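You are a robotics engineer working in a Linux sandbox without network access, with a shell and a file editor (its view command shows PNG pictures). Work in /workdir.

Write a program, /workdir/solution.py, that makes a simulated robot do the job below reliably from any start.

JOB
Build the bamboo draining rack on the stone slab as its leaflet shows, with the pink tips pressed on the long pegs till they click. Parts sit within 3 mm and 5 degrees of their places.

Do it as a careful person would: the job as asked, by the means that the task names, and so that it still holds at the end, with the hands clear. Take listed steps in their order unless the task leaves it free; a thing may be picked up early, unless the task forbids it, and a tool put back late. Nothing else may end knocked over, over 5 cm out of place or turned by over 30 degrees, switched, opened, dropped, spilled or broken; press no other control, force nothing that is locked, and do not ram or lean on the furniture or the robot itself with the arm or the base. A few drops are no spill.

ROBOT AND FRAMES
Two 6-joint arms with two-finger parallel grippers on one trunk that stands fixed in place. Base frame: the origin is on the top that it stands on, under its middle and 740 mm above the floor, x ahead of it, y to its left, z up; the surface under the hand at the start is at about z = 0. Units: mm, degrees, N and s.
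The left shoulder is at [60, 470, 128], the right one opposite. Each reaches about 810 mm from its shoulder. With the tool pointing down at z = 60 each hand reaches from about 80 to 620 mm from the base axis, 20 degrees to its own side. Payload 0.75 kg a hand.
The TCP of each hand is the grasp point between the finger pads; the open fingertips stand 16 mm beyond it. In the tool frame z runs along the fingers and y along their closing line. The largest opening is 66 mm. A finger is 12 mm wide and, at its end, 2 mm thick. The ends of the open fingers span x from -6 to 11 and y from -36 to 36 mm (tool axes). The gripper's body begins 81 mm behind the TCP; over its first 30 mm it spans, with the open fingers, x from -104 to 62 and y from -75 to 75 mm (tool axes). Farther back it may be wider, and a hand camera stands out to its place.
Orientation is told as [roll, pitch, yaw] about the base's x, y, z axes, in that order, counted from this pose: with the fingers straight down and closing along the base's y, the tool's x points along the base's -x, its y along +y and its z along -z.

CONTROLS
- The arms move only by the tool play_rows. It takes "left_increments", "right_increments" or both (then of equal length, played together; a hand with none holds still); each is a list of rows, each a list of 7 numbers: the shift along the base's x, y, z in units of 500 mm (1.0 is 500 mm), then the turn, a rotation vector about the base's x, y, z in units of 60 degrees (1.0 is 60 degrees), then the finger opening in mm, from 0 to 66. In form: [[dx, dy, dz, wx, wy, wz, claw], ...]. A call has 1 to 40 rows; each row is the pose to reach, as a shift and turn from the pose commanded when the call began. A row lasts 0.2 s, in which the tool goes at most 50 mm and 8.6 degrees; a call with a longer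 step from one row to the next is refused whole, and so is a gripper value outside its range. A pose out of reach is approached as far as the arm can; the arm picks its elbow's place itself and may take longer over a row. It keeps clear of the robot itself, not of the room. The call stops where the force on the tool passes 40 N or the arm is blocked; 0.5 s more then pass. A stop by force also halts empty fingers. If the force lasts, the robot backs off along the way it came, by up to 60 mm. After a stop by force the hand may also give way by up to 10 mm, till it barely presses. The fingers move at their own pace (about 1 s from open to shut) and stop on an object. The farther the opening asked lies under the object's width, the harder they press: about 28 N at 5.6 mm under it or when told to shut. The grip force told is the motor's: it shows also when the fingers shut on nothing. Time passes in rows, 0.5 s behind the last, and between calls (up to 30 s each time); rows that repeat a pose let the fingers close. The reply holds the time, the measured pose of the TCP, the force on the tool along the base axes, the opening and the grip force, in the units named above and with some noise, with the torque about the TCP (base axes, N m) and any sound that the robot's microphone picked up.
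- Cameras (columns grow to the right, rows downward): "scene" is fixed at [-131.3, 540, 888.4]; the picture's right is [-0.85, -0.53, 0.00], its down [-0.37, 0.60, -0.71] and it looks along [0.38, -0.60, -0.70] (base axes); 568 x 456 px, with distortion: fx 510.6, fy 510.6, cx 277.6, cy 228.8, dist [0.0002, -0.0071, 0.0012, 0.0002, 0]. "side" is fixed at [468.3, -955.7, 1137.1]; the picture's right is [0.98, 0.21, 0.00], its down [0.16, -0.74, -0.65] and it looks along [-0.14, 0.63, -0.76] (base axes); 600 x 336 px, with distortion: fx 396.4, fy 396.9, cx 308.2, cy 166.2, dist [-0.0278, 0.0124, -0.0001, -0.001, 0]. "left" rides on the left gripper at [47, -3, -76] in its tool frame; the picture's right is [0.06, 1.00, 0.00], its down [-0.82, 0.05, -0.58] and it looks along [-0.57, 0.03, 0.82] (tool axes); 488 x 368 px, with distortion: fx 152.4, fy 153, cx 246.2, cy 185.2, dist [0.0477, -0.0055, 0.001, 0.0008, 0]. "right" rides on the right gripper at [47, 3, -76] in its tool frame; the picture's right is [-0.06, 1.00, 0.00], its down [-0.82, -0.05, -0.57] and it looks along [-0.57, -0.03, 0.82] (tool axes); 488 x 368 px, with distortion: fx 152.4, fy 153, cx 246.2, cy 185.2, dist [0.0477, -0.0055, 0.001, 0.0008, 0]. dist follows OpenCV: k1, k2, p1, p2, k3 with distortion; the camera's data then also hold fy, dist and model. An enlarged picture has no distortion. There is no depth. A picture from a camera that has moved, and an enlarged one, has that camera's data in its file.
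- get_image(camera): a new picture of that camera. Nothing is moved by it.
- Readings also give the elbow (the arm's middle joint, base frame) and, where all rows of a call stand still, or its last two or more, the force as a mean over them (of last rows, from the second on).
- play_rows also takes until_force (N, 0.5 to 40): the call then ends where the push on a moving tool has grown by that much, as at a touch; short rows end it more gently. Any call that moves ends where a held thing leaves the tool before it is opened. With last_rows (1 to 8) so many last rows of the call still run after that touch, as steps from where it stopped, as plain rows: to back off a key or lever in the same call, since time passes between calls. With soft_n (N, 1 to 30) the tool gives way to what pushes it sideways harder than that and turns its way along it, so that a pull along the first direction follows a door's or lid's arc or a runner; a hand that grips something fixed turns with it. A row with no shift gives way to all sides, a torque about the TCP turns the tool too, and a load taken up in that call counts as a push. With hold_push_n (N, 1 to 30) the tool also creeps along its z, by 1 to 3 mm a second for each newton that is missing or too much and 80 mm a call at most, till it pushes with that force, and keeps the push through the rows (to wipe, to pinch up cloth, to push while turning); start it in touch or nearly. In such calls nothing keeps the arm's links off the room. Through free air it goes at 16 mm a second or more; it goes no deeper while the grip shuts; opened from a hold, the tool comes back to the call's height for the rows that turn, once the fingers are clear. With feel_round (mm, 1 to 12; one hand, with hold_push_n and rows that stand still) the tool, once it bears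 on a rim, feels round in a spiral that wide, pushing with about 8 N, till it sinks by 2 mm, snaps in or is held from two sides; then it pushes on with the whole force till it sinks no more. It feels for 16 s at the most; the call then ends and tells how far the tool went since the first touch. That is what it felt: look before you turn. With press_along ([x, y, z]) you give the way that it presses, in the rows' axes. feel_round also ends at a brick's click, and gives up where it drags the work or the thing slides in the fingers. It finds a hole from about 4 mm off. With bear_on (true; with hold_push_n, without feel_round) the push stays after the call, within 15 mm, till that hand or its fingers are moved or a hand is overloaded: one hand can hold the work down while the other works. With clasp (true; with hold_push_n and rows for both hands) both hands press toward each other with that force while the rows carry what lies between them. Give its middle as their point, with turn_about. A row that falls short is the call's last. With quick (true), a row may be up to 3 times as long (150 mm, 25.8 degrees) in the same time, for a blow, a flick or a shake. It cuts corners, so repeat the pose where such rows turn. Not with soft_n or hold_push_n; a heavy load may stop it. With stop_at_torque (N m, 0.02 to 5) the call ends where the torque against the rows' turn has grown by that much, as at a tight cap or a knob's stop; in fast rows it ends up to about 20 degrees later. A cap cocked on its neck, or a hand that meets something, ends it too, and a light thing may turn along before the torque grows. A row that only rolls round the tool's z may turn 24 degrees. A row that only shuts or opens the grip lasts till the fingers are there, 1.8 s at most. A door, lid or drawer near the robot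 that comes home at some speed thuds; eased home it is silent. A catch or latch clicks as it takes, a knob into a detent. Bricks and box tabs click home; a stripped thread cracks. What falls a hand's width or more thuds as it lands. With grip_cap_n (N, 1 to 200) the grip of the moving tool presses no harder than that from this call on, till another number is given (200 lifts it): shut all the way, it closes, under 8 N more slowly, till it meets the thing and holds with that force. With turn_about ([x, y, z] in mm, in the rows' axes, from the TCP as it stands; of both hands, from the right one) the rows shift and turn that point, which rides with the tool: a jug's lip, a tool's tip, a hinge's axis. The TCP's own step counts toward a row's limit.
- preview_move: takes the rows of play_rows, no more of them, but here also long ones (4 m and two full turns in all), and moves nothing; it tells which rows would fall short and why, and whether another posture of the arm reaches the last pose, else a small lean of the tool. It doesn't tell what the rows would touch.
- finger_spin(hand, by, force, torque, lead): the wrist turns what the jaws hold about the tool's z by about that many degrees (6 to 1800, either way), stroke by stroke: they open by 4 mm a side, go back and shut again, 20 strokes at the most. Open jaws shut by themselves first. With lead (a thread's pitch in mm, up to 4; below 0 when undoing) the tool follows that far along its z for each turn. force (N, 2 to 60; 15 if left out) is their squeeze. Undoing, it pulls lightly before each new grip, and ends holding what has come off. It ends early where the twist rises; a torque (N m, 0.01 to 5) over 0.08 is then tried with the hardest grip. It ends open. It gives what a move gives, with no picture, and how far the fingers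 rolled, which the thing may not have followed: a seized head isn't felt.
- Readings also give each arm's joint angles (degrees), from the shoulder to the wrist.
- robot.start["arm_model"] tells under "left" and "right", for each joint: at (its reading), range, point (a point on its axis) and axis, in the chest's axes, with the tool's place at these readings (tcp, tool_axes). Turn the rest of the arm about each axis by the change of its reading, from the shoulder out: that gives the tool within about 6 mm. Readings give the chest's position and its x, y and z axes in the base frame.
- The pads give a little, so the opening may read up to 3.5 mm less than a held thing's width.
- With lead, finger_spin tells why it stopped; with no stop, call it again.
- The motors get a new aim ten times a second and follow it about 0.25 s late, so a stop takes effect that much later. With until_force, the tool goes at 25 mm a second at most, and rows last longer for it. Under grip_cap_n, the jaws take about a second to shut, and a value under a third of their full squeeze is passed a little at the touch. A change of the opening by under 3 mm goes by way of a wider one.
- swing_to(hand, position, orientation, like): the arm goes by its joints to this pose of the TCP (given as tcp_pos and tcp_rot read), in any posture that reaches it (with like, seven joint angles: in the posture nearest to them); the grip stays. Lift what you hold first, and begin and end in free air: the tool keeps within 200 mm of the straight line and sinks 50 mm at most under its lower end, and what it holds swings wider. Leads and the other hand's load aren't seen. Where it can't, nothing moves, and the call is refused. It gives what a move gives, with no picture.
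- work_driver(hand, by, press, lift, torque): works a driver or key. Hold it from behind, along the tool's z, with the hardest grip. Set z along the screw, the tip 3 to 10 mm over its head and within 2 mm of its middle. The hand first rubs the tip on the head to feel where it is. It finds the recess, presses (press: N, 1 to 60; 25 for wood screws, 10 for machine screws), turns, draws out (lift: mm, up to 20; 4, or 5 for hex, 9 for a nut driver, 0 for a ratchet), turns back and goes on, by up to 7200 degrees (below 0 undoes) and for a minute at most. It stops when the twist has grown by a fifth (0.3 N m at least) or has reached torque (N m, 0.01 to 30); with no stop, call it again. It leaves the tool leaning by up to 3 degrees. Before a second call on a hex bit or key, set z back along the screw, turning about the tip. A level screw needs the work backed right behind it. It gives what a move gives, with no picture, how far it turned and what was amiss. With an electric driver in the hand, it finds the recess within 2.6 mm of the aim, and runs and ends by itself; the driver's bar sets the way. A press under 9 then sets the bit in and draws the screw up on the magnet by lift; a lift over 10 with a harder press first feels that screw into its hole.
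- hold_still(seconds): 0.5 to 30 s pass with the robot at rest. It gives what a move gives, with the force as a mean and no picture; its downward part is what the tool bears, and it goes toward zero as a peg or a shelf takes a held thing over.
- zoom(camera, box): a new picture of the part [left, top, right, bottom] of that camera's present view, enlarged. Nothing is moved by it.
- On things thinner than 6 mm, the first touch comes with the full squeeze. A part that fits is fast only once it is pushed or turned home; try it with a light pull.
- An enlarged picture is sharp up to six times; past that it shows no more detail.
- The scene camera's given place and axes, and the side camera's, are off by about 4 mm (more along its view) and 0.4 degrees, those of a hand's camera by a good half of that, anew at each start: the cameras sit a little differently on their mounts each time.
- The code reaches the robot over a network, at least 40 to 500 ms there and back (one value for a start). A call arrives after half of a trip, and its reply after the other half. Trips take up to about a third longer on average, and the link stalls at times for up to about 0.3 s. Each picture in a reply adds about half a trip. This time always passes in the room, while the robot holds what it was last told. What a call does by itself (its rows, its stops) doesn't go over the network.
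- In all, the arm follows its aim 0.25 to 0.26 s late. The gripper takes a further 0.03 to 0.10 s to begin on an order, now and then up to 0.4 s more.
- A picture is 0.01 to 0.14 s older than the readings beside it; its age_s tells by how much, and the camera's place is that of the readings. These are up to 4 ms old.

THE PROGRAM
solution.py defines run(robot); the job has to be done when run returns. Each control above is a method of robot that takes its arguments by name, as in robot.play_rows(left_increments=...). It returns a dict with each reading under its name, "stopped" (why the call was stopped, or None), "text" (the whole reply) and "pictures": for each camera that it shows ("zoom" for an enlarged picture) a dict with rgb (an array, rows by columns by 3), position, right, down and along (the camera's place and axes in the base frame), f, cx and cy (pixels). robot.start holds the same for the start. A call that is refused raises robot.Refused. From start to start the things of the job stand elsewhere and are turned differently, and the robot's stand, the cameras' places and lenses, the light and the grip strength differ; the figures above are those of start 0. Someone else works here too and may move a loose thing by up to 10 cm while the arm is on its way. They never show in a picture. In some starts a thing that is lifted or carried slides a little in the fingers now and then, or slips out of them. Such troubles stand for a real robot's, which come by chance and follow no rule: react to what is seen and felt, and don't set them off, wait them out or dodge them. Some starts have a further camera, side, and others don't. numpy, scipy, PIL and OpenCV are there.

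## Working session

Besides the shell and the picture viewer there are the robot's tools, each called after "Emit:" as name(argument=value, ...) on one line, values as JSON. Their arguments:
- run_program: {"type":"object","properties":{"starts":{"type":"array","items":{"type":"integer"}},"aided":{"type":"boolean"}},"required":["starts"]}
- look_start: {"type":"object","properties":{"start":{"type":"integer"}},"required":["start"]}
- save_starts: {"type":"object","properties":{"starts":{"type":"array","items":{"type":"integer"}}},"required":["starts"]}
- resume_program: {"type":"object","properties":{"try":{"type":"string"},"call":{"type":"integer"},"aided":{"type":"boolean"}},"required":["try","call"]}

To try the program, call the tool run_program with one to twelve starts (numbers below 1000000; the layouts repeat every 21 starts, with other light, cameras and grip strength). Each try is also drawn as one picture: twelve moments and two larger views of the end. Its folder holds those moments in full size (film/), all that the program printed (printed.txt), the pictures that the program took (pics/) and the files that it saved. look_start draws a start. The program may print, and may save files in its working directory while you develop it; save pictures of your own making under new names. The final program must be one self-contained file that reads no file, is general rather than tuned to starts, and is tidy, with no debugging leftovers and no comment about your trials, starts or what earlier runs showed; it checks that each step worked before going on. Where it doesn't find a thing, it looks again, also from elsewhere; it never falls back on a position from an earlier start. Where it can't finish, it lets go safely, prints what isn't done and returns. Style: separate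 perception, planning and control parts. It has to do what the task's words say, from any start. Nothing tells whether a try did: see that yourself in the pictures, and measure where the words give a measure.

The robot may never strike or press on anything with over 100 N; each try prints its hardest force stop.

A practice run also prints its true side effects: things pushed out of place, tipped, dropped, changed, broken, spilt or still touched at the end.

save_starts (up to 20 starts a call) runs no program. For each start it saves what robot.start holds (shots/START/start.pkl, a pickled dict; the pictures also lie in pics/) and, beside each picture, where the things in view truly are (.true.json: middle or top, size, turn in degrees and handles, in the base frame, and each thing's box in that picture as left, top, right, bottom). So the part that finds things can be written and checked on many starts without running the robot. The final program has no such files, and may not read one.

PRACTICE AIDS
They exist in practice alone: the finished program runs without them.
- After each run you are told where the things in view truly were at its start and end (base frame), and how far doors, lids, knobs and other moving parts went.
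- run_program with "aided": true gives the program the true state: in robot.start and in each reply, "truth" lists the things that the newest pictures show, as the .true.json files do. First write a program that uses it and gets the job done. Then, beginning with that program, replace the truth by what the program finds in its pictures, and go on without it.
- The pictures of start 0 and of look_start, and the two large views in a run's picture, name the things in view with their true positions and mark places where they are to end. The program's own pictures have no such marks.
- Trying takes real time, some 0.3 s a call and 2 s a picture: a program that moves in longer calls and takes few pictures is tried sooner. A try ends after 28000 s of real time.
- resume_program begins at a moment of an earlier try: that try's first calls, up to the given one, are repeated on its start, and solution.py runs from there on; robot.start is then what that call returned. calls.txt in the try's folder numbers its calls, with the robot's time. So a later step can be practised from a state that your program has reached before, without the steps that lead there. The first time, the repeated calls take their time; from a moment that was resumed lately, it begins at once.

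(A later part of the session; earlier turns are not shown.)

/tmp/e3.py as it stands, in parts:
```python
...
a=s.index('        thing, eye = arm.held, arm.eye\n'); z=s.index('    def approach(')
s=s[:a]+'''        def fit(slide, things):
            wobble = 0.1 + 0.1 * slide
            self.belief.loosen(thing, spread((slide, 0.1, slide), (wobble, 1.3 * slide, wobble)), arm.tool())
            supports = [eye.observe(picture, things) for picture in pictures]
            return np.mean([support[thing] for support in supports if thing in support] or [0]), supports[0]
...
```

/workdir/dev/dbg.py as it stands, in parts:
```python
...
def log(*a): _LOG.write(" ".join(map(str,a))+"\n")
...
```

```bash
cd /workdir; cat > dev/drops.sh <<'E'
#!/bin/bash
for d in /workdir/runs/$1*; do echo -n "-- ${d##*_}: "; grep -a '^DROP\|^##\|FOUND\|^STUCK' $d/log.txt | grep -av 'slipped out' | sed 's/ \[(.*//; s/setback: //; s/## //; s/ t[0-9]* / /; s/the //g; s/\[ */[/g; s/  */ /g; s/\([0-9][0-9]\)\.[0-9]*/\1/g; s/ \[\]//; s/c[0-9]* no arm can bring a.*/NOARM/; s/arm was stopped: stopped in//; s/isn.t where it was/gone/; s/(.* hand)://' | cut -c1-50 | uniq -c | sed 's/^ *1 //; s/^ *//' | tr '\n' '|' | cut -c1-${2:-900}; echo; done
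E
dev/drops.sh 047
```

```text
-- start105: 
-- start106: 
-- start107: 
-- start108: FOUND [151 -260 24] [0. -1. 0.01]|c136 rail gone|FOUND [370 -258 155 ] [-1. 0. 0.]|c147 rail gone|FOUND [370 -258 155 ] [-1. 0. 0.]|c158 rail gone|FOUND [196 -303 25 ] [-0.01 -0.04 -1. ]|

-- start109: 
-- start110: 
-- start111: c336 long peg doesn't go in|c660 short peg gone|FOUND [299 -129 45] [-1. -0. 0.01]|c689 short peg gone|FOUND [299 -128 41] [-1. -0. 0.01]|c728 short peg doesn't go in|c734 short peg has slid in fingers|c758 short peg gone|FOUND [347 -133 61] [0.08 -0.16 0.98]|NOARM|c780 short peg gone|FOUND [299 -129 40] [-1. -0. 0.01]|NOARM|c797 short peg gone|FOUND [298 -129 40 ] [-1. -0. 0.01]|c808 short peg gone|FOUND [296 -129 40] [-1. -0. 0.01]|NOARM|c822 right arm doesn't get to its aim|c832 right arm doesn't get to its aim|c844 short peg gone|FOUND [297 -129 40] [-1. -0. 0.01]|NOARM|c858 right arm doesn't get to its aim|c871 right arm doesn't get to its aim|c879 short peg gone|FOUND [299 -129 40] [-1. -0. 0.01]|c890 short peg gone|FOUND [300 -129 40] [-1. -0. 0.01]|c901 short peg gone|FOUND [300 -129 40] [-1. -0. 0.01]|c912 short peg gone|FOUND [300 -129 40] [-1. -0. 0.01]|c923 short peg gone|FOU

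-- start112: 
-- start113: c205 left  row 11  held thing left tool; commanded|FOUND [112 208 10 ] [-0. -1. 0.]|NOARM|c487 tip gone|FOUND [444 -256 9.25] [0. -0. 1.]|c563 right  row 13  held thing left tool; commande|FOUND [464 -413 9.25] [-0. -0. 1.]|

-- start114: c111 right  row 9  held thing left tool; commanded|FOUND [470 -134 12 ] [-0. 0. 1.]|c122 rail gone|FOUND [437 -92 12 ] [-0. 0. 1.]|

-- start115: 2 NOARM|c665 right arm fell short of its aim|c702 short peg gone|FOUND [350 -132 60] [0. -0.03 1. ]|c727 short peg gone|FOUND [302 -82 50] [-1. 0. -0.]|c813 short peg gone|FOUND [303 -83 49] [-1. 0. 0.]|c824 short peg gone|FOUND [303 -82 49] [-1. 0. -0.]|c844 short peg gone|FOUND [303 -82 49] [-1. 0. -0.]|c860 short peg gone|FOUND [302 -82 49] [-1. 0. -0.]|c876 short peg gone|FOUND [303 -83 49] [-1. 0. -0.]|c887 short peg gone|FOUND [304 -83 49] [-1. 0. -0.]|c898 short peg gone|FOUND [304 -83 49] [-1. 0. -0.]|c909 short peg gone|FOUND [304 -82 49] [-1. 0. -0.]|c920 short peg gone|FOUND [304 -83 49] [-1. 0. -0.]|c931 short peg gone|FOUND [304 -83 49] [-1. 0. -0.]|c942 short peg gone|FOUND [303 -83 49] [-1. 0. -0.]|c953 short peg gone|FOUND [303 -83 49] [-1. 0. -0.]|c964 short peg gone|FOUND [304 -82 49] [-1. 0. -0.]|c975 short peg gone|FOUND [304 -83 49] [-1. 0. -0.]|c980 giving up too ma

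-- start116: c87 right  row 11  held thing left tool; commanded|FOUND [474 -136 12 ] [-0. 0. 1.]|
```

```bash
cd /workdir && ls && wc -l src/*.py && ls runs | tail -20
```

```text
__pycache__
dev
pics
runs
shots
solution.py
src
start0
    89 src/00_math.py
   240 src/10_shapes.py
   169 src/20_edges.py
    72 src/30_chain.py
   259 src/40_belief.py
   159 src/50_eyes.py
   272 src/55_find.py
   132 src/56_search.py
   179 src/57_scene.py
    52 src/58_seats.py
    92 src/60_room.py
   331 src/65_grasps.py
   183 src/70_arm.py
   531 src/80_job.py
  2760 total
043_start98
043_start99
046_start24
046_start25
046_start26
046_start27
046_start28
046_start98
047_start105
047_start106
047_start107
047_start108
047_start109
047_start110
047_start111
047_start112
047_start113
047_start114
047_start115
047_start116
```

```bash
cd /workdir && cat src/80_job.py
```

```text
# ======================================================================== control: the job

SURVEY = {"right": ((5, 250, -5), (45, 250, -5), (85, 230, -5), (70, 430, 10), (52, 460, 12), (28, 460, 12), (5, 430, 5),
                    (10, 260, 0)),
          "left": ((20, 430, 10), (38, 460, 12), (60, 450, 10), (85, 300, 0), (55, 300, 0))}
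SURVEY_HEIGHT = 290.0
PECKS = ((0, 0), (2.5, 0), (-2.5, 0), (0, 2.5), (0, -2.5))
PATIENCE, RETRIES, LOOKS = 28, 4, 11


class Stuck(Exception):
    """The job can't be finished."""


def root_of(thing):
    return root_of(thing.parent) if isinstance(thing.parent, Thing) else thing


def corners_of(thing):
    return carry(thing.pose(), box_points(thing.shape.low, thing.shape.high, 1e3))


class Builder:
    """Does the leaflet's steps."""

    def __init__(self, robot):
        self.belief = Belief()
        self.arms = [Arm(robot, self.belief, side) for side in ("right", "left")]
        self.eyes = [Eye(robot, self.belief, name) for name in ("scene", "side") if name in robot.start["pictures"]]
        self.scene = Scene(self.belief, [arm.chain.shoulder for arm in self.arms])
        self.planner = Planner(self.arms, self.scene)
        self.busy, self.daring = self.arms[1], TIGHT

    # ---- moving

    def engage(self, arm):
        """Makes an arm the busy one, with the other out of its way."""
        if self.busy not in (None, arm):
            self.park(self.busy)
        self.busy = arm

    def travel(self, arm, goal):
        self.engage(arm)
        arm.follow(route(arm, self.planner.terrain(arm.held), moving_points(arm), attainable(arm.chain, goal)))

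    def visit(self, arm, tool):
        """Takes a hand's camera to a place from which to look, or as near to it as the arm gets."""
        arm.grip = arm.grip if arm.held else WIDE_OPEN
        try:
            self.travel(arm, tool)
        except Trouble as trouble:
            self.planner.shun(arm, tool, 10)
            self.recover(trouble)

    def park(self, arm):
        self.visit(arm, view_pose(arm, 15, 260, 0, 280))
        self.busy = None

    def align(self, arm, goal, keys, tolerance):
        """Glides to a tool pose till the given points, in tool axes, lie within the tolerance of their aims or the hand meets something."""
        for attempt in range(4):
            arm.glide(goal)
            miss = np.linalg.norm((carry(arm.tool(), keys) - carry(goal, keys)) * (1, 1, 0.5), axis=1).max()
            if miss < tolerance + 0.3 * attempt:
                return
            if arm.strained():
                self.planner.shun(arm, goal, 10)
                arm.relax()
                break
            arm.correct()
        if miss > 3.5:
            raise Trouble(f"the {arm.side} arm doesn't get to its aim")

    # ---- looking round

    def tour(self, swing=0):
        """Takes both hand cameras round over the table, calibrating them on the way; returns their views."""
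        views = []
        for arm in self.arms:
            for bearing, radius, tilt in SURVEY[arm.side]:
                self.visit(arm, view_pose(arm, bearing + swing, radius, tilt, SURVEY_HEIGHT))
                if radius > 450:
                    arm.glide(arm.tool())
                if radius <= 300 and not arm.held:
                    arm.eye.calibrate()
                views.append(self.scene.view(arm.eye))
                self.scene.discover(LARGE, views[-1:])
        return views

    def inspect(self, frame):
        """An enlarged view of a spot from close by."""
        arm, tool = self.planner.vantage(frame[:3, 3], 200)
        if self.busy is not arm or np.linalg.norm(arm.tool()[:3, 3] - tool[:3, 3]) > 60:
            self.visit(arm, tool)
        return [self.scene.close_view(self.scene.view(arm.eye), frame[:3, 3] + 50 * UP, 45)]

    def survey(self):
        """Finds the parts and what else stands on the table; looks again from elsewhere while any are missing."""
        views = self.tour()
        self.scene.review(views)
        views += [self.scene.view(eye, eye.wide) for eye in self.eyes]
        for swing in (-9, 9, None):
            self.scene.strangers = strangers_in(views, self.belief.things)
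            self.scene.discover(SMALL, views, self.inspect)
            if swing is None or not self.scene.missing(COUNTS):
                break
            views = self.tour(swing) + views[:13]
            self.scene.discover(LARGE, views)
        self.scene.strangers = strangers_in(views, self.belief.things)

    def confirm(self, arm, thing):
        """Whether a thing is seen where it is believed to be, or at another of the places that it may have kept."""
        before = self.belief.snapshot()
        for haunt in [None] + thing.haunts:
            if haunt:
                self.scene.lay(thing, haunt.base, haunt.frame, 2, 1)
            if thing.parent is not None and thing.kind.endswith("peg"):
                self.belief.loosen(thing, spread(0.1, (4, 4, 0)), thing.pose() @ pose(10 * UP))
            if self.scene.check(arm.eye, thing, corners_of(thing)).get(thing, 0) > 0.55:
                return True
            self.belief.restore(before)
        return False

    def seek(self, thing):
        """Looks for a thing that isn't where it was: nearby from several places, then all over the table."""
        spot, views, search = thing.middle() * (1, 1, 0), [], Search(self.scene, thing)
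        region = WORKTOP & (np.linalg.norm(GRID - spot[:2], axis=-1) < 200)
        for attempt in range(LOOKS):
            if attempt == LOOKS // 2:
                views, search, region = self.tour(), Search(self.scene, thing), WORKTOP
            else:
                arm, tool = self.planner.vantage(spot, 220 + 25 * (attempt % 3), [view.camera()[:3, 3] for view in views[-4:]])
                self.visit(arm, tool)
                views.append(self.scene.view(arm.eye))
                if attempt < 3 and self.confirm(arm, thing):
                    return
            if not thing.awkward and self.scene.locate(thing, find(thing.kind, views, region),
                                                    self.inspect if thing.kind in SMALL else lambda frame: views):
                return
            frames = search.frames(views, region) if thing.kind in HOLDS else []
            if frames and attempt != LOOKS // 2:
                views.append(self.scene.close_view(views[-1], frames[0][:3, 3], min(thing.shape.size.max() / 2 + 12, 70)))
            if frames:
                spot = frames[0][:3, 3] * (1, 1, 0)
            if attempt > 1 and any(self.scene.adopt(thing, lookalikes(thing.kind, frame), views, True) for frame in frames[:2]):
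                thing.awkward = True
                return
        raise Stuck(f"a {thing.kind} can't be found")

    def close_views(self, thing, count, radius):
        """Enlarged views of a thing from several places."""
        views = []
        for _ in range(count):
            arm, tool = self.planner.vantage(thing.middle(), 200, [view.camera()[:3, 3] for view in views])
            self.visit(arm, tool)
            views.append(self.scene.close_view(self.scene.view(arm.eye), thing.middle(), radius))
        return views

    def examine(self, thing):
        """Looks closely how a fallen tip lies, or which end of a fallen long peg is the thin one."""
        if thing.kind == "tip" and not self.scene.adopt(thing, lookalikes("tip", pose(thing.middle())), self.close_views(thing, 2, 25), True):
            raise self.miss(thing)
        if thing.kind == "long peg":
            view, = self.close_views(thing, 1, 70)
            lead = spigot_lead(view, thing.pose())
            thing.doubtful = abs(lead) < 5 and not thing.doubtful
            if lead < 0:
                self.scene.suppose(thing, thing.pose() @ pose(UP * LONG_PEG, turn((np.pi, 0, 0))))
            view.eye.observe(view.picture, [thing])

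    @staticmethod
    def miss(thing):
        thing.astray = True
        return Trouble(f"the {thing.kind} isn't where it was")

    # ---- taking a part

    def pick(self, arm, thing, grasp):
        root, width, above = root_of(thing), girth(thing.shape, grasp), overhang(thing.shape, thing.pose(), grasp)
        span = width + 2 * abs(carry(inverse(grasp), thing.shape.middle)[1])
        self.planner.shun(arm, thing.pose() @ grasp, 3)
        arm.grip = opening_for(self.planner.terrain(thing), thing.pose() @ grasp, span)
        self.travel(arm, raised(thing.pose() @ grasp, above + HOVER))
        self.belief.loosen(root, *sliding(root, 1.2, 0.5))
        wide = self.scene.check(arm.eye, root)
        close = self.scene.look(arm.eye, around(pose(thing.top()), 45))
        if close.get(thing, 0) < FAINT or wide.get(thing, 1) < FAINT / 2:
            raise self.miss(thing if wide.get(root, 0) > 0.5 else root)
        if arm.grip - span < 14:
            self.align(arm, raised(thing.pose() @ grasp, above + 4), FINGERTIP[None], 1.0)
        self.align(arm, thing.pose() @ grasp, FINGERTIP[None], 1.3)
        stood, opening = thing.pose(), arm.grip
        arm.set_grip(0)
        if not -4 < arm.width() - width < 2:
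            arm.set_grip(opening)
            raise self.miss(root)
        self.take(arm, thing, stood)
        if root is not thing:
            arm.draw_out(PULL)
            self.belief.loosen(root, *sliding(root, 2.5, 1))

    def take(self, arm, thing, stood):
        """Hands a part over to the arm in the filter; the pads have centred it and squared it up."""
        thing.haunts = [Seat(thing.kind, thing.parent, thing.value, 0 if thing.parent is None else PULL - 6)]
        held = squared(thing.shape, inverse(arm.tool()) @ stood, np.array([0, 1, 0]))
        held[1, 3] -= carry(held, thing.shape.middle)[1]
        self.belief.put(thing, arm.hand, held, spread((1.0, 0.35, 1.0), (0.5, 1.2, 0.5)), arm.tool())
        arm.held, arm.setbacks = thing, 0

    # ---- setting a part down

    def sight_held(self, arm, points, slides):
        """Looks at the held part, which may have slid along the pads; returns its support and that of all in view.

        Of the slides to allow for, a longer one is taken only if it fits the pictures clearly better.
        """
        def fit(slide, things):
            wobble = 0.1 + 0.1 * slide
            self.belief.loosen(thing, spread((slide, 0.1, slide), (wobble, 1.3 * slide, wobble)), arm.tool())
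            supports = [eye.observe(picture, things) for picture in pictures]
            return np.mean([support[thing] for support in supports if thing in support] or [0]), supports[1] | supports[0]

        thing, eye = arm.held, arm.eye
        pictures = [eye.shot(), eye.shot(eye.box_round(points, 3))]
        mark, support = fit(slides[0], self.belief.things)
        for longer in slides[1:]:
            before = self.belief.snapshot()
            if mark <= 0.75 and (better := fit(longer, [thing])[0]) > mark + 0.18:
                mark = better
            else:
                self.belief.restore(before)
        return mark, support

    def approach(self, arm, seat):
        """Looks at the held part and at its seat from above everything, then takes it down to just over the seat."""
        thing, grasped = arm.held, arm.held.value
        self.travel(arm, self.planner.showing(arm, seat.way(thing)(seat.depth + 18)))
        points = carry(thing.pose(), outline_points(thing.shape))
        seen = carry(inverse(arm.eye.node.pose()), points)
        far_end = pose(points[np.argmin(seen[:, 1] / np.linalg.norm(seen, axis=1))])
        mark, support = self.sight_held(arm, around(far_end, 35), (2, 6, 15, 22))
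        if mark < FAINT:
            raise Trouble(f"the {thing.kind} can't be made out in the hand")
        if np.linalg.norm(to_twist(inverse(grasped) @ thing.value) / spread(8, 5)) > 1:
            raise Trouble(f"the {thing.kind} has slid in the fingers")
        if seat.base:
            self.check_base(root_of(seat.base), support, 1)
        self.travel(arm, seat.way(thing)(seat.depth + 18))

    def check_base(self, root, support, unseen):
        if np.median([support[member] for member in self.scene.family(root) if member in support] or [unseen]) < FAINT:
            raise self.miss(root)

    def release(self, arm, parent, sigma):
        thing = arm.held
        arm.relax()
        where, grasp, arm.held = thing.pose(), inverse(thing.value), None
        self.belief.put(thing, parent, where if parent is None else inverse(parent.pose()) @ where, sigma)
        arm.set_grip(opening_for(self.planner.terrain(thing), arm.tool(), girth(thing.shape, grasp)))
        arm.follow(rise(arm, arm.tool(), arm.tool()[2, 3] + overhang(thing.shape, where, grasp) + HOVER))

    def set_down(self, arm, seat):
        thing = arm.held
        self.lower(arm, seat.way(thing), 18, -1, 2)
        self.release(arm, None, spread(1, 1))
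        rest = flat(0, 0, 0, yaw_of(thing.pose() @ inverse(seat.pose()))) @ seat.pose()
        self.scene.lay(thing, None, flat(*(thing.middle() - carry(rest, thing.shape.middle))[:2]) @ rest, 2.5, 1)
        self.scene.look(arm.eye)

    def lay_aside(self, arm):
        """Leaves the held part at a free place on the table, to be sought there afresh."""
        thing, seat = arm.held, self.planner.clearing(arm)
        if seat is None:
            raise Trouble(f"there is no room for the {thing.kind} on the table")
        self.planner.shun(arm, seat.way(thing)(0), 10)
        self.travel(arm, seat.way(thing)(36))
        self.set_down(arm, seat)
        thing.astray = thing.awkward = True
        thing.haunts = []

    @staticmethod
    def lower(arm, way, start, end, push):
        """Goes down through the given heights with the friction shaken out, and bears on the part at the end."""
        heights = np.r_[np.linspace(start, end, int((start - end) / 2) + 4), [end] * 5]
        pushes = np.clip(np.arange(len(heights)) - len(heights) + 7, 0, 4) / 4 * push
        bearing = arm.bearing(arm.held.pose()[:3, 3], -UP)
        joints = np.array([arm.joints_for(way(height)) for height in heights]) + pushes[:, None] * bearing
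        arm.play(joints + shaking(np.r_[np.full(len(heights) - 3, 1.8), 1.2, 0.7, 0]))

    @staticmethod
    def feel_round(arm, way, height, radius):
        """Circles outward under a light push, so that the part finds its opening."""
        shares = np.r_[np.linspace(0.25, 1, 26), 0.7, 0.4, 0, 0]
        circle = [pose((share * radius * np.cos(i * 0.6), share * radius * np.sin(i * 0.6), 0)) @ way(height)
                  for i, share in enumerate(shares)]
        bearing = arm.bearing(arm.held.pose()[:3, 3], -2 * UP)
        arm.play(np.array([arm.joints_for(tool) for tool in circle]) + bearing + shaking(1.8 * np.ceil(shares)))

    def line_up(self, arm, seat):
        """Looks closely at the held part and its seat together, and brings the one just over the other."""
        thing, root, way = arm.held, root_of(seat.base), seat.way(arm.held)
        mouth = around(raised(seat.pose(), seat.depth), 45)
        self.belief.loosen(root, *sliding(root, 0.8, 0.25))
        if seat.base is not root:
            self.belief.loosen(seat.base, spread((0.2, 0.2, 0.1), (0.6, 0.6, 0)))
        self.check_base(root, self.sight_held(arm, mouth, (0.5, 5))[1], 0)
        arm.glide(way(seat.depth + 4))
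        self.scene.look(arm.eye, mouth)
        self.align(arm, way(seat.depth + 2.5), carry(thing.value, seat.keys), 1.2)

    def insert(self, arm, seat):
        """Feels the held part home, trying round about if it stays on the rim; False if it doesn't get there."""
        def left():
            return seat.miss(arm.held)[1]

        entry, arm.clicked = seat.depth - 4, False
        for aside in PECKS:
            way = seat.way(arm.held, aside)
            self.lower(arm, way, seat.depth + (5 if any(aside) else 2.5), entry, 0)
            if left() > entry + 2:
                self.feel_round(arm, way, entry, 3.0)
            if left() <= entry + 2 or arm.clicked:
                break
        else:
            return False
        self.lower(arm, way, entry, 0, 3)
        if seat.kind == "tip":
            return self.press(arm, way)
        if left() > 1.5:
            self.feel_round(arm, way, 0, 2.0)
        return left() < max(3, seat.depth / 6)

    @staticmethod
    def press(arm, way):
        """Pushes harder and harder along the peg till the tip clicks."""
        bearing = arm.bearing(arm.held.pose()[:3, 3], -UP)
        for force in (6, 9, 12, 16, 20):
            if not arm.clicked:
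                arm.play(arm.joints_for(way(0)) + force * bearing + shaking([1.2, 1.2, 0.8, 0.5, 0]))
        return arm.clicked

    def check_seated(self, arm, thing, seat):
        """Looks whether a part that was let go has settled in its seat."""
        above = seat.miss(thing)[1]
        if above > 2.5:
            self.belief.put(thing, seat.base, raised(seat.frame, above / 2), spread((1.2, 1.2, above / 2), (1.2, 1.2, 0)))
        support = self.scene.look(arm.eye, around(pose(thing.top()), 60))
        beside, above = seat.miss(thing)
        if arm.clicked:
            return
        if support.get(thing, 1) < FAINT / 2:
            thing.haunts = [seat]
            raise self.miss(thing)
        if beside > (3.5 if seat.keys.any() else 6) or above > (3 if seat.keys.any() else 4):
            raise Trouble(f"the {thing.kind} doesn't sit right")

    def put_down(self, arm, seat):
        """Brings the held part to a seat or to a place on the table and leaves it there."""
        thing = arm.held
        self.approach(arm, seat)
        if seat.base is None:
            return self.set_down(arm, seat)
        thing.haunts = thing.haunts[:1] + [seat]
        self.line_up(arm, seat)
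        if not self.insert(arm, seat):
            arm.draw_out(max(seat.depth - seat.miss(thing)[1], 0) + 4)
            raise Trouble(f"the {thing.kind} doesn't go in")
        self.release(arm, seat.base, spread(1.2, (0.4, 1.2, 0.8) if seat.keys.any() else (1.2, 1.2, 0)))
        self.check_seated(arm, thing, seat)

    def fix(self, thing, seat, spin):
        """Notes a part as sitting in a seat."""
        lean = 0.8 if thing.kind.endswith("peg") else 0.05
        self.belief.put(thing, seat.base, seat.spun(spin).frame, spread((0.3, 0.3, 0.1), (lean, lean, 0.1)))
        thing.built, seat.part = root_of(thing).kind == "slab", thing

    def place(self, move):
        seat = move.seat.spun(move.spin)
        self.planner.shun(move.arm, seat.pose() @ inverse(move.thing.value), 1.5)
        self.put_down(move.arm, seat)
        if seat.base:
            self.fix(move.thing, move.seat, move.spin)

    # ---- the steps

    def recover(self, trouble):
        """Takes the strain out of the busy arm and notes a part that has left its fingers."""
        print(f"setback: {trouble}")
        arm = self.busy
        if arm is None:
            return
        arm.setbacks += 1
        if arm.lost_hold():
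            thing, where, arm.held = arm.held, arm.held.pose(), None
            thing.astray = thing.awkward = True
            self.scene.lay(thing, None, flat(*carry(where, thing.shape.middle)[:2], 0, yaw_of(where)), 1, 1)
        elif arm.reply["stopped"]:
            self.planner.shun(arm, arm.tool_at(arm.aim), 20)
        with suppress(Trouble):
            arm.anchor(arm.linkage.q)

    def find_strays(self, seats):
        """Seeks the things that aren't where they were; a part that turns up in an empty seat counts as built."""
        for thing in [thing for thing in self.belief.things if thing.astray]:
            self.seek(thing)
            thing.astray, thing.haunts = False, []
            for seat in seats:
                spin = yaw_of(inverse(seat.pose()) @ thing.pose())
                spin = np.pi * round(spin / np.pi) if seat.keys.any() else spin
                if thing.kind == seat.kind != "tip" and thing.parent is seat.base and max(seat.spun(spin).miss(thing)) < 2.5:
                    self.fix(thing, seat, spin)

    def transfer(self, things, seats):
        """Takes one of the things to one of the seats, or to a place on the way; False if no arm can."""
        for _ in range(12):
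            move = self.planner.next_move(things, seats)
            if move.cost >= self.daring:
                break
            arm, thing = move.arm, move.thing
            self.engage(arm)
            grasp = move.grasp if arm.held else self.planner.pick_grasp(move)
            ends = [move.seat.spun(move.spin).pose() @ move.grasp] + ([] if arm.held else [thing.pose() @ grasp])
            barred = [tool for tool in ends if not arm.reaches(tool)]
            if not barred:
                if not arm.held:
                    self.pick(arm, thing, grasp)
                self.place(move)
                return True
            self.planner.shun(arm, barred[0], FAR)
        return False

    def fish(self, thing):
        """Takes a hemmed-in tip any way round and lays it in the open; False if no arm can."""
        while thing.kind == "tip" and not thing.upright() and (move := self.planner.scoop(thing)).cost < self.daring:
            self.engage(move.arm)
            if move.arm.reaches(thing.pose() @ move.grasp):
                self.pick(move.arm, thing, move.grasp)
                self.lay_aside(move.arm)
                return True
            self.planner.shun(move.arm, thing.pose() @ move.grasp, FAR)
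        return False

    def make_room(self, spot):
        """Moves the peg that stands nearest to a spot to a farther hole of its holder."""
        def distance(item):
            return np.linalg.norm(item.pose()[:2, 3] - spot[:2])

        for holder in self.scene.of_kind("holder"):
            pegs = [peg for peg in self.scene.family(holder)[1:] if distance(peg) < 130]
            if pegs:
                peg = min(pegs, key=distance)
                holes = [hole for hole in empty_holes(peg.kind, holder, self.scene) if distance(hole) > distance(peg) + 50]
                if holes:
                    self.transfer([peg], holes)

    def advance(self, kind, seats):
        """Seats one more part of a kind, or brings one within reach; tight moves are dared only if nothing else helps."""
        if any(arm.held and arm.setbacks >= RETRIES for arm in self.arms):
            return self.put_back()
        things = [arm.held for arm in self.arms if arm.held] or self.scene.loose(kind)
        if not things:
            raise Stuck(f"a {kind} is missing")
        for thing in things:
            if thing.awkward and thing.parent is None:
                self.examine(thing)
        if things[0].kind == kind and self.transfer(things, self.planner.uncovered(seats) or seats):
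            self.daring = TIGHT
            return
        self.daring = min(self.daring + 4, RISKY)
        self.put_back()
        if things[0].awkward and not self.fish(things[0]):
            self.make_room(things[0].middle())
        for thing in things:
            thing.awkward = True
        raise Trouble(f"no arm can bring a {kind} to its place")

    def put_back(self):
        """Returns what the hands hold to where it was taken from; after many setbacks any free place will do."""
        for arm in self.arms:
            if arm.held and arm.setbacks < RETRIES:
                self.put_down(arm, arm.held.haunts[0])
            elif arm.held:
                self.lay_aside(arm)

    def step(self, kind):
        """Fills the seats of one kind, for as long as the setbacks are few."""
        seats = seats_for(kind, self.scene)
        for _ in range(2 * len(seats) + PATIENCE):
            empty = [seat for seat in seats if seat.part is None]
            if not empty:
                return
            try:
                if any(thing.astray for thing in self.belief.things):
                    self.find_strays(empty)
                else:
                    self.advance(kind, empty)
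            except Trouble as trouble:
                self.recover(trouble)
        raise Stuck(f"too many setbacks with a {kind}")

    def build(self):
        if self.scene.missing(["slab"]):
            raise Stuck("the slab can't be found")
        for kind in STEPS:
            self.step(kind)

    def finish(self):
        """Leaves nothing in the hands and takes them clear of the rack."""
        for task in [self.put_back] * (RETRIES + 2) + [lambda: self.busy and self.park(self.busy)]:
            try:
                task()
            except Trouble as trouble:
                self.recover(trouble)

    def undone(self):
        """The number of parts of each kind that aren't in their places."""
        left = {kind: count - sum(thing.built for thing in self.scene.of_kind(kind)) for kind, count in STEPS.items()}
        return {kind: count for kind, count in left.items() if count}


def run(robot):
    builder = Builder(robot)
    try:
        builder.survey()
        builder.build()
    except (Trouble, Stuck) as reason:
        builder.recover(f"{reason}; giving up")
    builder.finish()
    undone = builder.undone()
    print("not in place: " + ", ".join(f"{count} x {kind}" for kind, count in undone.items()) if undone else "the rack is built")
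```

```bash
cd /workdir && cat src/57_scene.py src/56_search.py src/58_seats.py
```

```text
# ======================================================================== perception: the scene

COUNTS = {"slab": 1, "rail": 2, "plate": 1, "bar": 4, "holder": 1, "cup": 1, "tip": 4}
LARGE, SMALL = ("slab", "rail", "plate", "bar", "holder"), ("cup", "tip")
REPEATS = {"rail": [flat(count * NOTCHES[2], 0, 0, spin) for spin in (0, np.pi) for count in (0, -2, -1, 1, 2)],
           "holder": [flat(count * HOLDER_PITCH, 0) for count in (0, -2, -1, 1, 2)]}
UNSEEN_HEIGHT = 245
NOWHERE = flat(-3000, 0, 0, -np.pi / 2)
WORKTOP = np.all((GRID > (-50, -640)) & (GRID < (740, 480)), -1)


def around(frame, radius):
    """Points that span a patch round a pose."""
    return frame[:3, 3] + radius * np.vstack([np.eye(3)[:2], -np.eye(3)[:2]])


def sliding(thing, shift, angle):
    """The doubt of a thing that may have slid and turned on what bears it, and the frame in which that is given."""
    spins_unseen = thing.shape.round and abs(thing.pose()[2, 2]) > 0.99
    return spread((shift, shift, 0.01), (0.01, 0.01, 0.01 if spins_unseen else angle)), pose(thing.middle())


class Scene:
    """What is known of the table, and the ways to learn more."""

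    def __init__(self, belief, shoulders):
        self.belief, self.beyond_robot = belief, np.linalg.norm(GRID, axis=-1) > 75
        for shoulder in shoulders:
            self.beyond_robot &= np.linalg.norm(GRID - shoulder[:2], axis=-1) > 160
        self.strangers = np.full(CELLS, UNSEEN_HEIGHT, np.float32)

    def clutter(self):
        """The heights of what is neither a known thing nor the robot."""
        return self.strangers * self.beyond_robot

    def of_kind(self, kind):
        return [thing for thing in self.belief.things if thing.kind == kind]

    def loose(self, kind):
        return [thing for thing in self.of_kind(kind) if not thing.built]

    def family(self, root):
        """A thing with all that stands on it."""
        return [root] + [member for thing in self.belief.things if thing.parent is root for member in self.family(thing)]

    def missing(self, kinds):
        return [kind for kind in kinds if len(self.of_kind(kind)) < COUNTS[kind]]

    def lay(self, thing, parent, frame, shift, angle):
        """Puts a thing at a pose from which it may have slid by about a shift and turned by about an angle."""
        self.belief.put(thing, parent, frame, np.zeros(6))
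        self.belief.loosen(thing, *sliding(thing, shift, angle))

    def look(self, eye, points=None):
        """Fits one picture, enlarged round the points if any are given; returns the support of the things in it."""
        picture = eye.shot(None if points is None else eye.box_round(points, 3))
        return eye.observe(picture, self.belief.things)

    def check(self, eye, thing, points=None):
        """Like look, with more care for one thing: it is also tried alone, and not trusted if a repeat of its pattern fits better."""
        picture = eye.shot(None if points is None else eye.box_round(points, 3))
        support = eye.observe(picture, self.belief.things)
        if support.get(thing, 1) < FAINT:
            support |= eye.observe(picture, [thing])
        before, marks = self.belief.snapshot(), []
        for repeat in REPEATS.get(thing.kind, []) * (thing.parent is None):
            thing.value = thing.value @ repeat
            self.belief.loosen(thing, *sliding(thing, 1.5, 0.5))
            found = eye.observe(picture, self.family(thing))
            marks.append((found.get(thing, 0) + np.mean(list(found.values()) or [0])) / 2)
            self.belief.restore(before)
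        if marks and max(marks) > max(0.75, marks[0] + 0.08):
            support |= dict.fromkeys(self.family(thing), 0)
        return support

    def view(self, eye, picture=None):
        """Fits a whole picture and keeps it for finding things."""
        picture = picture or eye.shot()
        eye.observe(picture, self.belief.things)
        return View(eye, picture)

    def close_view(self, view, spot, radius):
        """An enlarged view of the space round a spot, taken from where the given view was."""
        eye = view.eye
        return View(eye, eye.shot(eye.box_round(spot + box_points(-np.ones(3), np.ones(3), 2) * radius, 5)), view.table)

    def create(self, kind):
        """A new thing, not yet placed; a holder comes with its pegs."""
        thing = self.belief.add(Thing(kind, NOWHERE), np.zeros(6))
        if kind == "holder":
            for peg, hole in zip(["long peg"] * 4 + ["short peg"] * 4, HOLDER_HOLES):
                self.belief.add(Thing(peg, hole, thing), spread((0.7, 0.7, 0.1), (0.8, 0.8, 0.01)))
        return thing

    def taken(self, frame, root):
        """Whether another thing stands where this one is proposed."""
        for other in self.belief.things:
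            if other.parent is None and other is not root:
                inside = carry(inverse(other.pose()), frame[:3, 3])[:2]
                if np.all(np.abs(inside) < other.shape.high[:2] + 4) and (other.kind != "slab" or root.kind == "holder"):
                    return True
        return False

    def suppose(self, thing, frame):
        """Puts a part that fell at a pose that was found by its rough outline."""
        rest, angle = rested(thing.shape, frame), 14 if thing.kind == "tip" else 3
        if rest is not None:
            return self.lay(thing, None, rest, 3, angle)
        sigma = spread(2, (angle, angle, 0.01) if thing.shape.round else (6, 2, 2))
        return self.belief.put(thing, None, frame, sigma, frame @ pose(thing.shape.middle))

    def merit(self, root, frame, views, fallen):
        """Puts a thing at a pose and fits it to the views that show it best; returns how well they bear it out."""
        if fallen:
            self.suppose(root, frame)
        else:
            self.lay(root, None, frame, 60, 15)
        family, marks = self.family(root), []

        def showing(view):
            shown = view.pixels(carry(frame, box_points(root.shape.low, root.shape.high, 25)))[1]
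            return shown.mean() ** 4 * view.picture.focal[0] / np.linalg.norm(view.camera()[:3, 3] - frame[:3, 3])

        for rank, view in enumerate(sorted(views, key=showing, reverse=True)[:3]):
            with view.eye.back_at(view.stance):
                if rank == 0 and not fallen:
                    self.belief.tie(root, view.eye.node, 6, 3)
                support = view.eye.observe(view.picture, family)
            matches = {thing: view.agreement(self.belief.things, thing) for thing in support}
            if matches.get(root):
                values = [support[thing] * min(1, match[0] / 0.8) for thing, match in matches.items() if match]
                marks.append(((support[root] * min(1, matches[root][0] / 0.8) + np.mean(values)) / 2, matches[root][1]))
        return np.mean(marks, 0) if marks else np.zeros(2)

    def adopt(self, root, frames, views, fallen=False):
        """Gives a thing the best of several poses, if the views bear that out."""
        def trial(frame):
            merit, shading = self.merit(root, frame, views, fallen)
            trials.append((merit + 0.5 * shading * (fallen or root.kind == "rail"), merit, root.pose(), self.belief.snapshot()))
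            self.belief.restore(before)

        def best():
            return max(trials, key=lambda result: result[0])

        before, trials = self.belief.snapshot(), []
        for start in frames:
            trial(start)
        if root.kind in REPEATS and best()[1] > 0.4:
            trial(best()[2] @ flat(0, 0, 0, np.pi))
        _, mark, _, state = best()
        self.belief.restore(state if mark > 0.55 else before)
        return mark > 0.55

    def locate(self, root, frames, views_of):
        """Tries likely poses on the table for a thing, either way round if that matters; True once one is borne out."""
        while frames:
            frame = frames.pop(0)
            spins = (0, np.pi) if root.kind in REPEATS else (np.pi * (frame[:3, 0] @ root.pose()[:3, 0] < 0),)
            if not self.taken(frame, root) and self.adopt(root, [frame @ flat(0, 0, 0, spin) for spin in spins], views_of(frame)):
                return True
        return False

    def discover(self, kinds, views, views_of=None):
        """Adds the things of these kinds that the views show and that aren't known yet."""
        for kind in self.missing(kinds):
            frames = find(kind, views, WORKTOP)
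            while frames and self.missing([kind]):
                thing = self.create(kind)
                if not self.locate(thing, frames, views_of or (lambda frame: views)):
                    for member in self.family(thing):
                        self.belief.remove(member)

    def review(self, views):
        """With the cameras now calibrated by first guesses, finds the large things anew in all views together."""
        for thing in list(self.belief.things):
            self.belief.remove(thing)
        self.belief.cov *= 2
        self.discover(LARGE, views)

# ======================================================================== perception: a part that fell

# By how many degrees a tip leans when it rests on its mouth, on its side, on the bevel of its cap and on its top.
TIP_RESTS = (0, 90, 135, 180)


def laid(shape):
    """The pose that puts a part's middle at the origin and its long axis along x."""
    return pose(rotation=turn((0, 90 * DEG * shape.round, 0))) @ pose(-shape.middle)


def squared(shape, frame, direction):
    """A part's pose, turned about its middle till its nearest face or its round side looks in a direction."""
    local = direction @ frame[:3, :3]
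    nearest = np.abs(local) == np.abs(local).max()
    normal = unit(local * ((1, 1, 0) if shape.round and not nearest[2] else nearest))
    swing = Rotation.align_vectors(direction, frame[:3, :3] @ normal)[0].as_matrix()
    return pose(carry(frame, shape.middle), swing @ frame[:3, :3]) @ pose(-shape.middle)


def grounded(shape, frame):
    """A part's pose, moved up or down till the part touches the table."""
    if shape.round:
        return raised(frame, -np.min(carry(frame, shape.rows[:, :3])[:, 2] - shape.fillet))
    return raised(frame, np.abs(frame[2, :3]) @ shape.size / 2 - carry(frame, shape.middle)[2])


def leaned(shape, angle):
    """The pose in which a part touches the table, over the origin, when it leans by an angle (degrees)."""
    return grounded(shape, pose(rotation=turn((0, angle * DEG, 0))) @ pose(-shape.middle))


def rested(shape, frame):
    """The pose in which a part rests on the table, if the given one is much like it; else None."""
    rest = grounded(shape, frame if shape is SHAPES["tip"] else squared(shape, frame, UP))
    corners = box_points(shape.low, shape.high, 1e3)
    return rest if np.abs(carry(rest, corners) - carry(frame, corners))[:, 2].max() < 7 else None


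def lookalikes(kind, frame):
    """The poses in which a part has much the same outline as when it lies along the x axis of a frame."""
    if kind == "tip":
        return [flat(*frame[:3, 3], yaw * DEG) @ pose(rotation=turn((0, lean * DEG, 0))) @ pose(-SHAPES[kind].middle)
                for lean in TIP_RESTS for yaw in range(0, 360, 30 if lean % 180 else 360)]
    turns = [turn(UP * yaw * DEG) @ turn((roll * DEG, 0, 0))
             for yaw in ((0, 180) if kind in ("rail", "long peg", "cup") else (0,))
             for roll in ((0, 90, 180, 270) if kind in ("rail", "bar") else (0,))]
    return [frame @ pose(rotation=rotation) @ laid(SHAPES[kind]) for rotation in turns]


def spigot_lead(view, frame):
    """By how many millimetres a view shows more of a long peg's thin end at its top than at its foot."""
    axis = carry(frame, np.arange(-14, LONG_PEG + 15)[:, None] * UP)
    across = unit(np.cross(frame[:3, 2], axis - view.camera()[:3, 3]))
    pixels, shown = view.pixels(axis[:, None] + np.arange(-9, 9.1, 0.5)[:, None] * across[:, None])
    widths = Picture.sample(view.materials[BAMBOO].astype(np.float32), pixels).sum(1)
    thin = (np.abs(widths / max(np.median(widths), 1) - 0.66) < 0.17) & shown.all(1)
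    return int(thin[-30:].sum()) - int(thin[:30].sum())


class Search:
    """Finds a part that may lie anyhow, by where views show its material and the known things don't explain it."""

    LEVELS = np.arange(5, 72, 6)

    def __init__(self, scene, thing):
        self.belief, self.thing, self.maps = scene.belief, thing, {}
        self.clutter = cv2.dilate(np.where(WORKTOP, scene.strangers, 1).astype(np.float32), disc(2))
        solids = [solid for other in self.belief.things if other is not thing for solid in solids_of(other)]
        self.ground = cv2.erode(height_map(solids), disc(1))
        half = np.abs(laid(thing.shape)[:3, :3] @ thing.shape.size) / 2 - 1
        self.length, self.body = half[0], box_points(-half, half, (half[0] / 8 + 3, min(half[1], 15), half[2]))
        if thing.shape.round:
            self.body[:, 1:] *= half[1] / np.maximum(np.linalg.norm(self.body[:, 1:], axis=1, keepdims=True), half[1])

    def stopped(self, eye, rays):
        """Which rays meet things that stood there all along, or pass beside the table."""
        heights = np.arange(0, eye[2], 14)
        points = eye[:2] + rays[:, None, :2] * ((heights - eye[2]) / np.minimum(rays[:, 2:], -0.01))[..., None]
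        return np.any(self.clutter[cells_of(points)] > heights, 1)

    def maps_of(self, view):
        """For each pixel, the distance of the known things and how much it speaks for the part or against it."""
        if view not in self.maps:
            camera, material, (width, height) = view.camera(), self.thing.shape.material, view.picture.size
            pixels = np.moveaxis(np.mgrid[0.5:height:2, 0.5:width:2], 0, -1)[..., ::-1]
            placed = [(other.shape, other.pose()) for other in self.belief.things if other is not self.thing]
            rays = view.picture.rays(pixels) @ camera[:3, :3].T
            depth, owner, expected, _ = trace(placed, camera[:3, 3], rays)
            depth, explained = (cv2.resize(image.reshape(pixels.shape[:2]).astype(np.float32), None, fx=2, fy=2, interpolation=cv2.INTER_NEAREST)
                                for image in (depth, (expected == material) | ((owner < 0) & self.stopped(camera[:3, 3], rays))))
            share = view.materials[material].astype(np.float32)
            explained = cv2.dilate(explained, disc(1 + view.picture.focal[0] / 250))[:height, :width]
            self.maps[view] = depth, share * (1 - 0.9 * explained) - 1.3 * (1 - share)
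        return self.maps[view]

    def gain(self, views, points):
        total = np.zeros(points.shape[:-1])
        for view in views:
            depth, gain = self.maps_of(view)
            pixels, shown = view.pixels(points)
            x, y = np.moveaxis(np.clip(np.rint(pixels), 0, view.picture.size - 1).astype(int), -1, 0)
            total += gain[y, x] * (shown & (np.linalg.norm(points - view.camera()[:3, 3], axis=-1) < depth[y, x]))
        return total

    def grow(self, views, seed):
        """The score and the frame of the best way to lay the part through a point."""
        random, count = self.belief.random, 2400
        pitches = np.where(random.random(count) < 0.5, 0, np.minimum(random.uniform(0, 115 if self.thing.shape.round else 50, count), 90))
        angles = np.c_[random.uniform(-np.pi, np.pi, count), -pitches * DEG, np.zeros(count)]
        along = Rotation.from_euler("ZYX", angles).apply((self.length, 0, 0)) * random.uniform(-1, 1, (count, 1))
        trials = np.c_[seed + along + random.normal(size=(count, 3)) * (3, 3, 6), angles]
        scale = np.r_[1, 1, 1, 1 / self.length, 1 / self.length, 0 if self.thing.shape.round else 1 / 30]
        for width in (10, 8, 6, 4, 3, 3, 2, 2, 1.5, 1, 0.7):
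            points = np.swapaxes(Rotation.from_euler("ZYX", trials[:, 3:]).as_matrix() @ self.body.T + trials[:, :3, None], 1, 2)
            gaps = np.min(points[..., 2] - self.ground[cells_of(points)], 1)
            scores = (self.gain(views, points).mean(1) - np.minimum(np.abs(gaps - 1), 8 - gaps.clip(None, 0) / 4) / 15
                      - 0.1 * np.abs(np.sin(2 * trials[:, 4:])).sum(1))
            best = trials[np.argsort(-scores)[:15]]
            trials = np.vstack([best, np.repeat(best, 20, 0) + random.normal(size=(300, 6)) * random.random((300, 6)) ** 2 * 1.5 * width * scale])
        return scores.max(), pose(best[0, :3], Rotation.from_euler("ZYX", best[0, 3:]).as_matrix())

    def frames(self, views, region):
        """Likely frames, best first, along whose x axis the part lies within a region of the grid."""
        inside = (region & (self.clutter < 15))[::2, ::2]
        seeds = np.array([np.c_[GRID[::2, ::2][inside], np.full(inside.sum(), level)] for level in self.LEVELS])
        volume = np.zeros(inside.shape + (len(self.LEVELS),), np.float32)
        volume[inside] = self.gain(views, seeds).T
        gains = (volume - 0.8 * cv2.blur(np.maximum(volume, 0), (19, 19)) - self.LEVELS / 1000)[inside].T.ravel()
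        found = [self.grow(views, seeds.reshape(-1, 3)[i]) for i in peaks(gains, seeds.reshape(-1, 3), 0.4, 45, 4)]
        return [frame for score, frame in sorted(found, key=lambda pair: -pair[0]) if score > 0]

# ======================================================================== planning: the leaflet

STEPS = {"rail": 2, "bar": 4, "plate": 1, "long peg": 4, "tip": 4, "short peg": 4, "cup": 1}
TIP_SEAT = LONG_PEG - SPIGOT + 1.2


class Seat:
    """Where a part belongs, as a pose on another thing or on the table, and how deep it goes in after its first touch."""

    def __init__(self, kind, base, frame, depth):
        self.kind, self.base, self.frame, self.depth, self.part = kind, base, frame, depth, None
        reach = {"rail": PIN_X, "bar": GAUGE, "plate": GAUGE}.get(kind, 0)
        self.keys = np.array([(-reach, 0, 0), (reach, 0, 0)])

    def pose(self):
        return self.frame if self.base is None else self.base.pose() @ self.frame

    def spun(self, spin):
        return Seat(self.kind, self.base, self.frame @ flat(0, 0, 0, spin), self.depth)

    def way(self, thing, aside=(0, 0)):
        """The tool's pose, by the height left to go, that brings a held part down into the seat or a little aside of it."""
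        return lambda height: flat(*aside, height) @ self.pose() @ inverse(thing.value)

    def miss(self, thing):
        """How far the part's mating points lie beside and above their places."""
        off = carry(inverse(self.pose()) @ thing.pose(), self.keys) - self.keys
        return np.linalg.norm(off[:, :2], axis=1).max(), off[:, 2].max()


def empty_holes(kind, holder, scene):
    pegs = scene.family(holder)[1:]
    return [Seat(kind, holder, hole, HOLDER_TOP - HOLDER_FLOOR) for hole in HOLDER_HOLES
            if all(np.linalg.norm((peg.value - hole)[:3, 3]) > 10 for peg in pegs)]


def seats_for(kind, scene):
    slab, rail_top = scene.of_kind("slab")[0], SLAB_TOP + RAIL_HEIGHT
    bar_foot = SLAB_TOP + NOTCH_FLOOR - BAR_LAP
    if kind == "rail":
        return [Seat(kind, slab, flat(0, y, SLAB_TOP), PIN_HEIGHT) for y in (-GAUGE, GAUGE)]
    if kind == "bar":
        return [Seat(kind, slab, flat(x, 0, bar_foot, np.pi / 2), rail_top - bar_foot) for x in NOTCHES]
    if kind == "plate":
        return [Seat(kind, slab, flat(DOWEL_X, 0, rail_top, np.pi / 2), DOWEL_HEIGHT)]
    if kind == "tip":
        return [Seat(kind, peg, flat(0, 0, TIP_SEAT), LONG_PEG - TIP_SEAT) for peg in scene.of_kind("long peg") if peg.built]
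    if kind == "cup":
        return [Seat(kind, slab, flat(DOWEL_X, 0, SLAB_TOP), RAIL_HEIGHT + PLATE_HEIGHT)]
    return [Seat(kind, slab, flat(x, y, PEG_FOOT), bar_foot + BAR_HEIGHT - PEG_FOOT)
            for x in (NOTCHES[:2] if kind == "long peg" else NOTCHES[2:]) for y in (-GAUGE, GAUGE)]
```

```bash
cd /workdir && grep -n "c6[2-9][0-9]\|c7[0-3][0-9]" runs/047_start111/log.txt | cut -c1-260 | head -90; ls runs/047_start111 runs/047_start111/ck | head -40
```

```text
605:PICK c624 t1140 right short peg at [ 380. -424.    6.] cost 0.1 tilt 0 yaw 4 spin 165 aside -0 at [ 0.  0. 54.] tool [-0.  0. -1.]
643:## c660 t1233 setback: the short peg isn't where it was
664:PICK c681 t1250 right short peg at [ 340. -129.   45.] cost 14.5 tilt 90 yaw -180 spin 0 aside 0 at [ 3.  0. 45.] tool [-0.01 -0.   -1.  ]
670:## c689 t1279 setback: the short peg isn't where it was
680:PICK c701 t1292 right short peg at [ 337. -417.    6.] cost 0.1 tilt 0 yaw 4 spin 150 aside -0 at [ 0.  0. 54.] tool [ 0.  0. -1.]
712:## c728 t1362 setback: the short peg doesn't go in
718:## c734 t1368 setback: the short peg has slid in the fingers
runs/047_start111:
calls.txt
ck
film
film.png
log.txt
ov
pics
printed.txt
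solution.py
terrain.png

runs/047_start111/ck:
101.pkl
133.pkl
163.pkl
196.pkl
225.pkl
252.pkl
275.pkl
307.pkl
337.pkl
358.pkl
387.pkl
417.pkl
445.pkl
477.pkl
507.pkl
536.pkl
566.pkl
594.pkl
622.pkl
679.pkl
699.pkl
72.pkl
729.pkl
735.pkl
769.pkl
770.pkl
790.pkl
```

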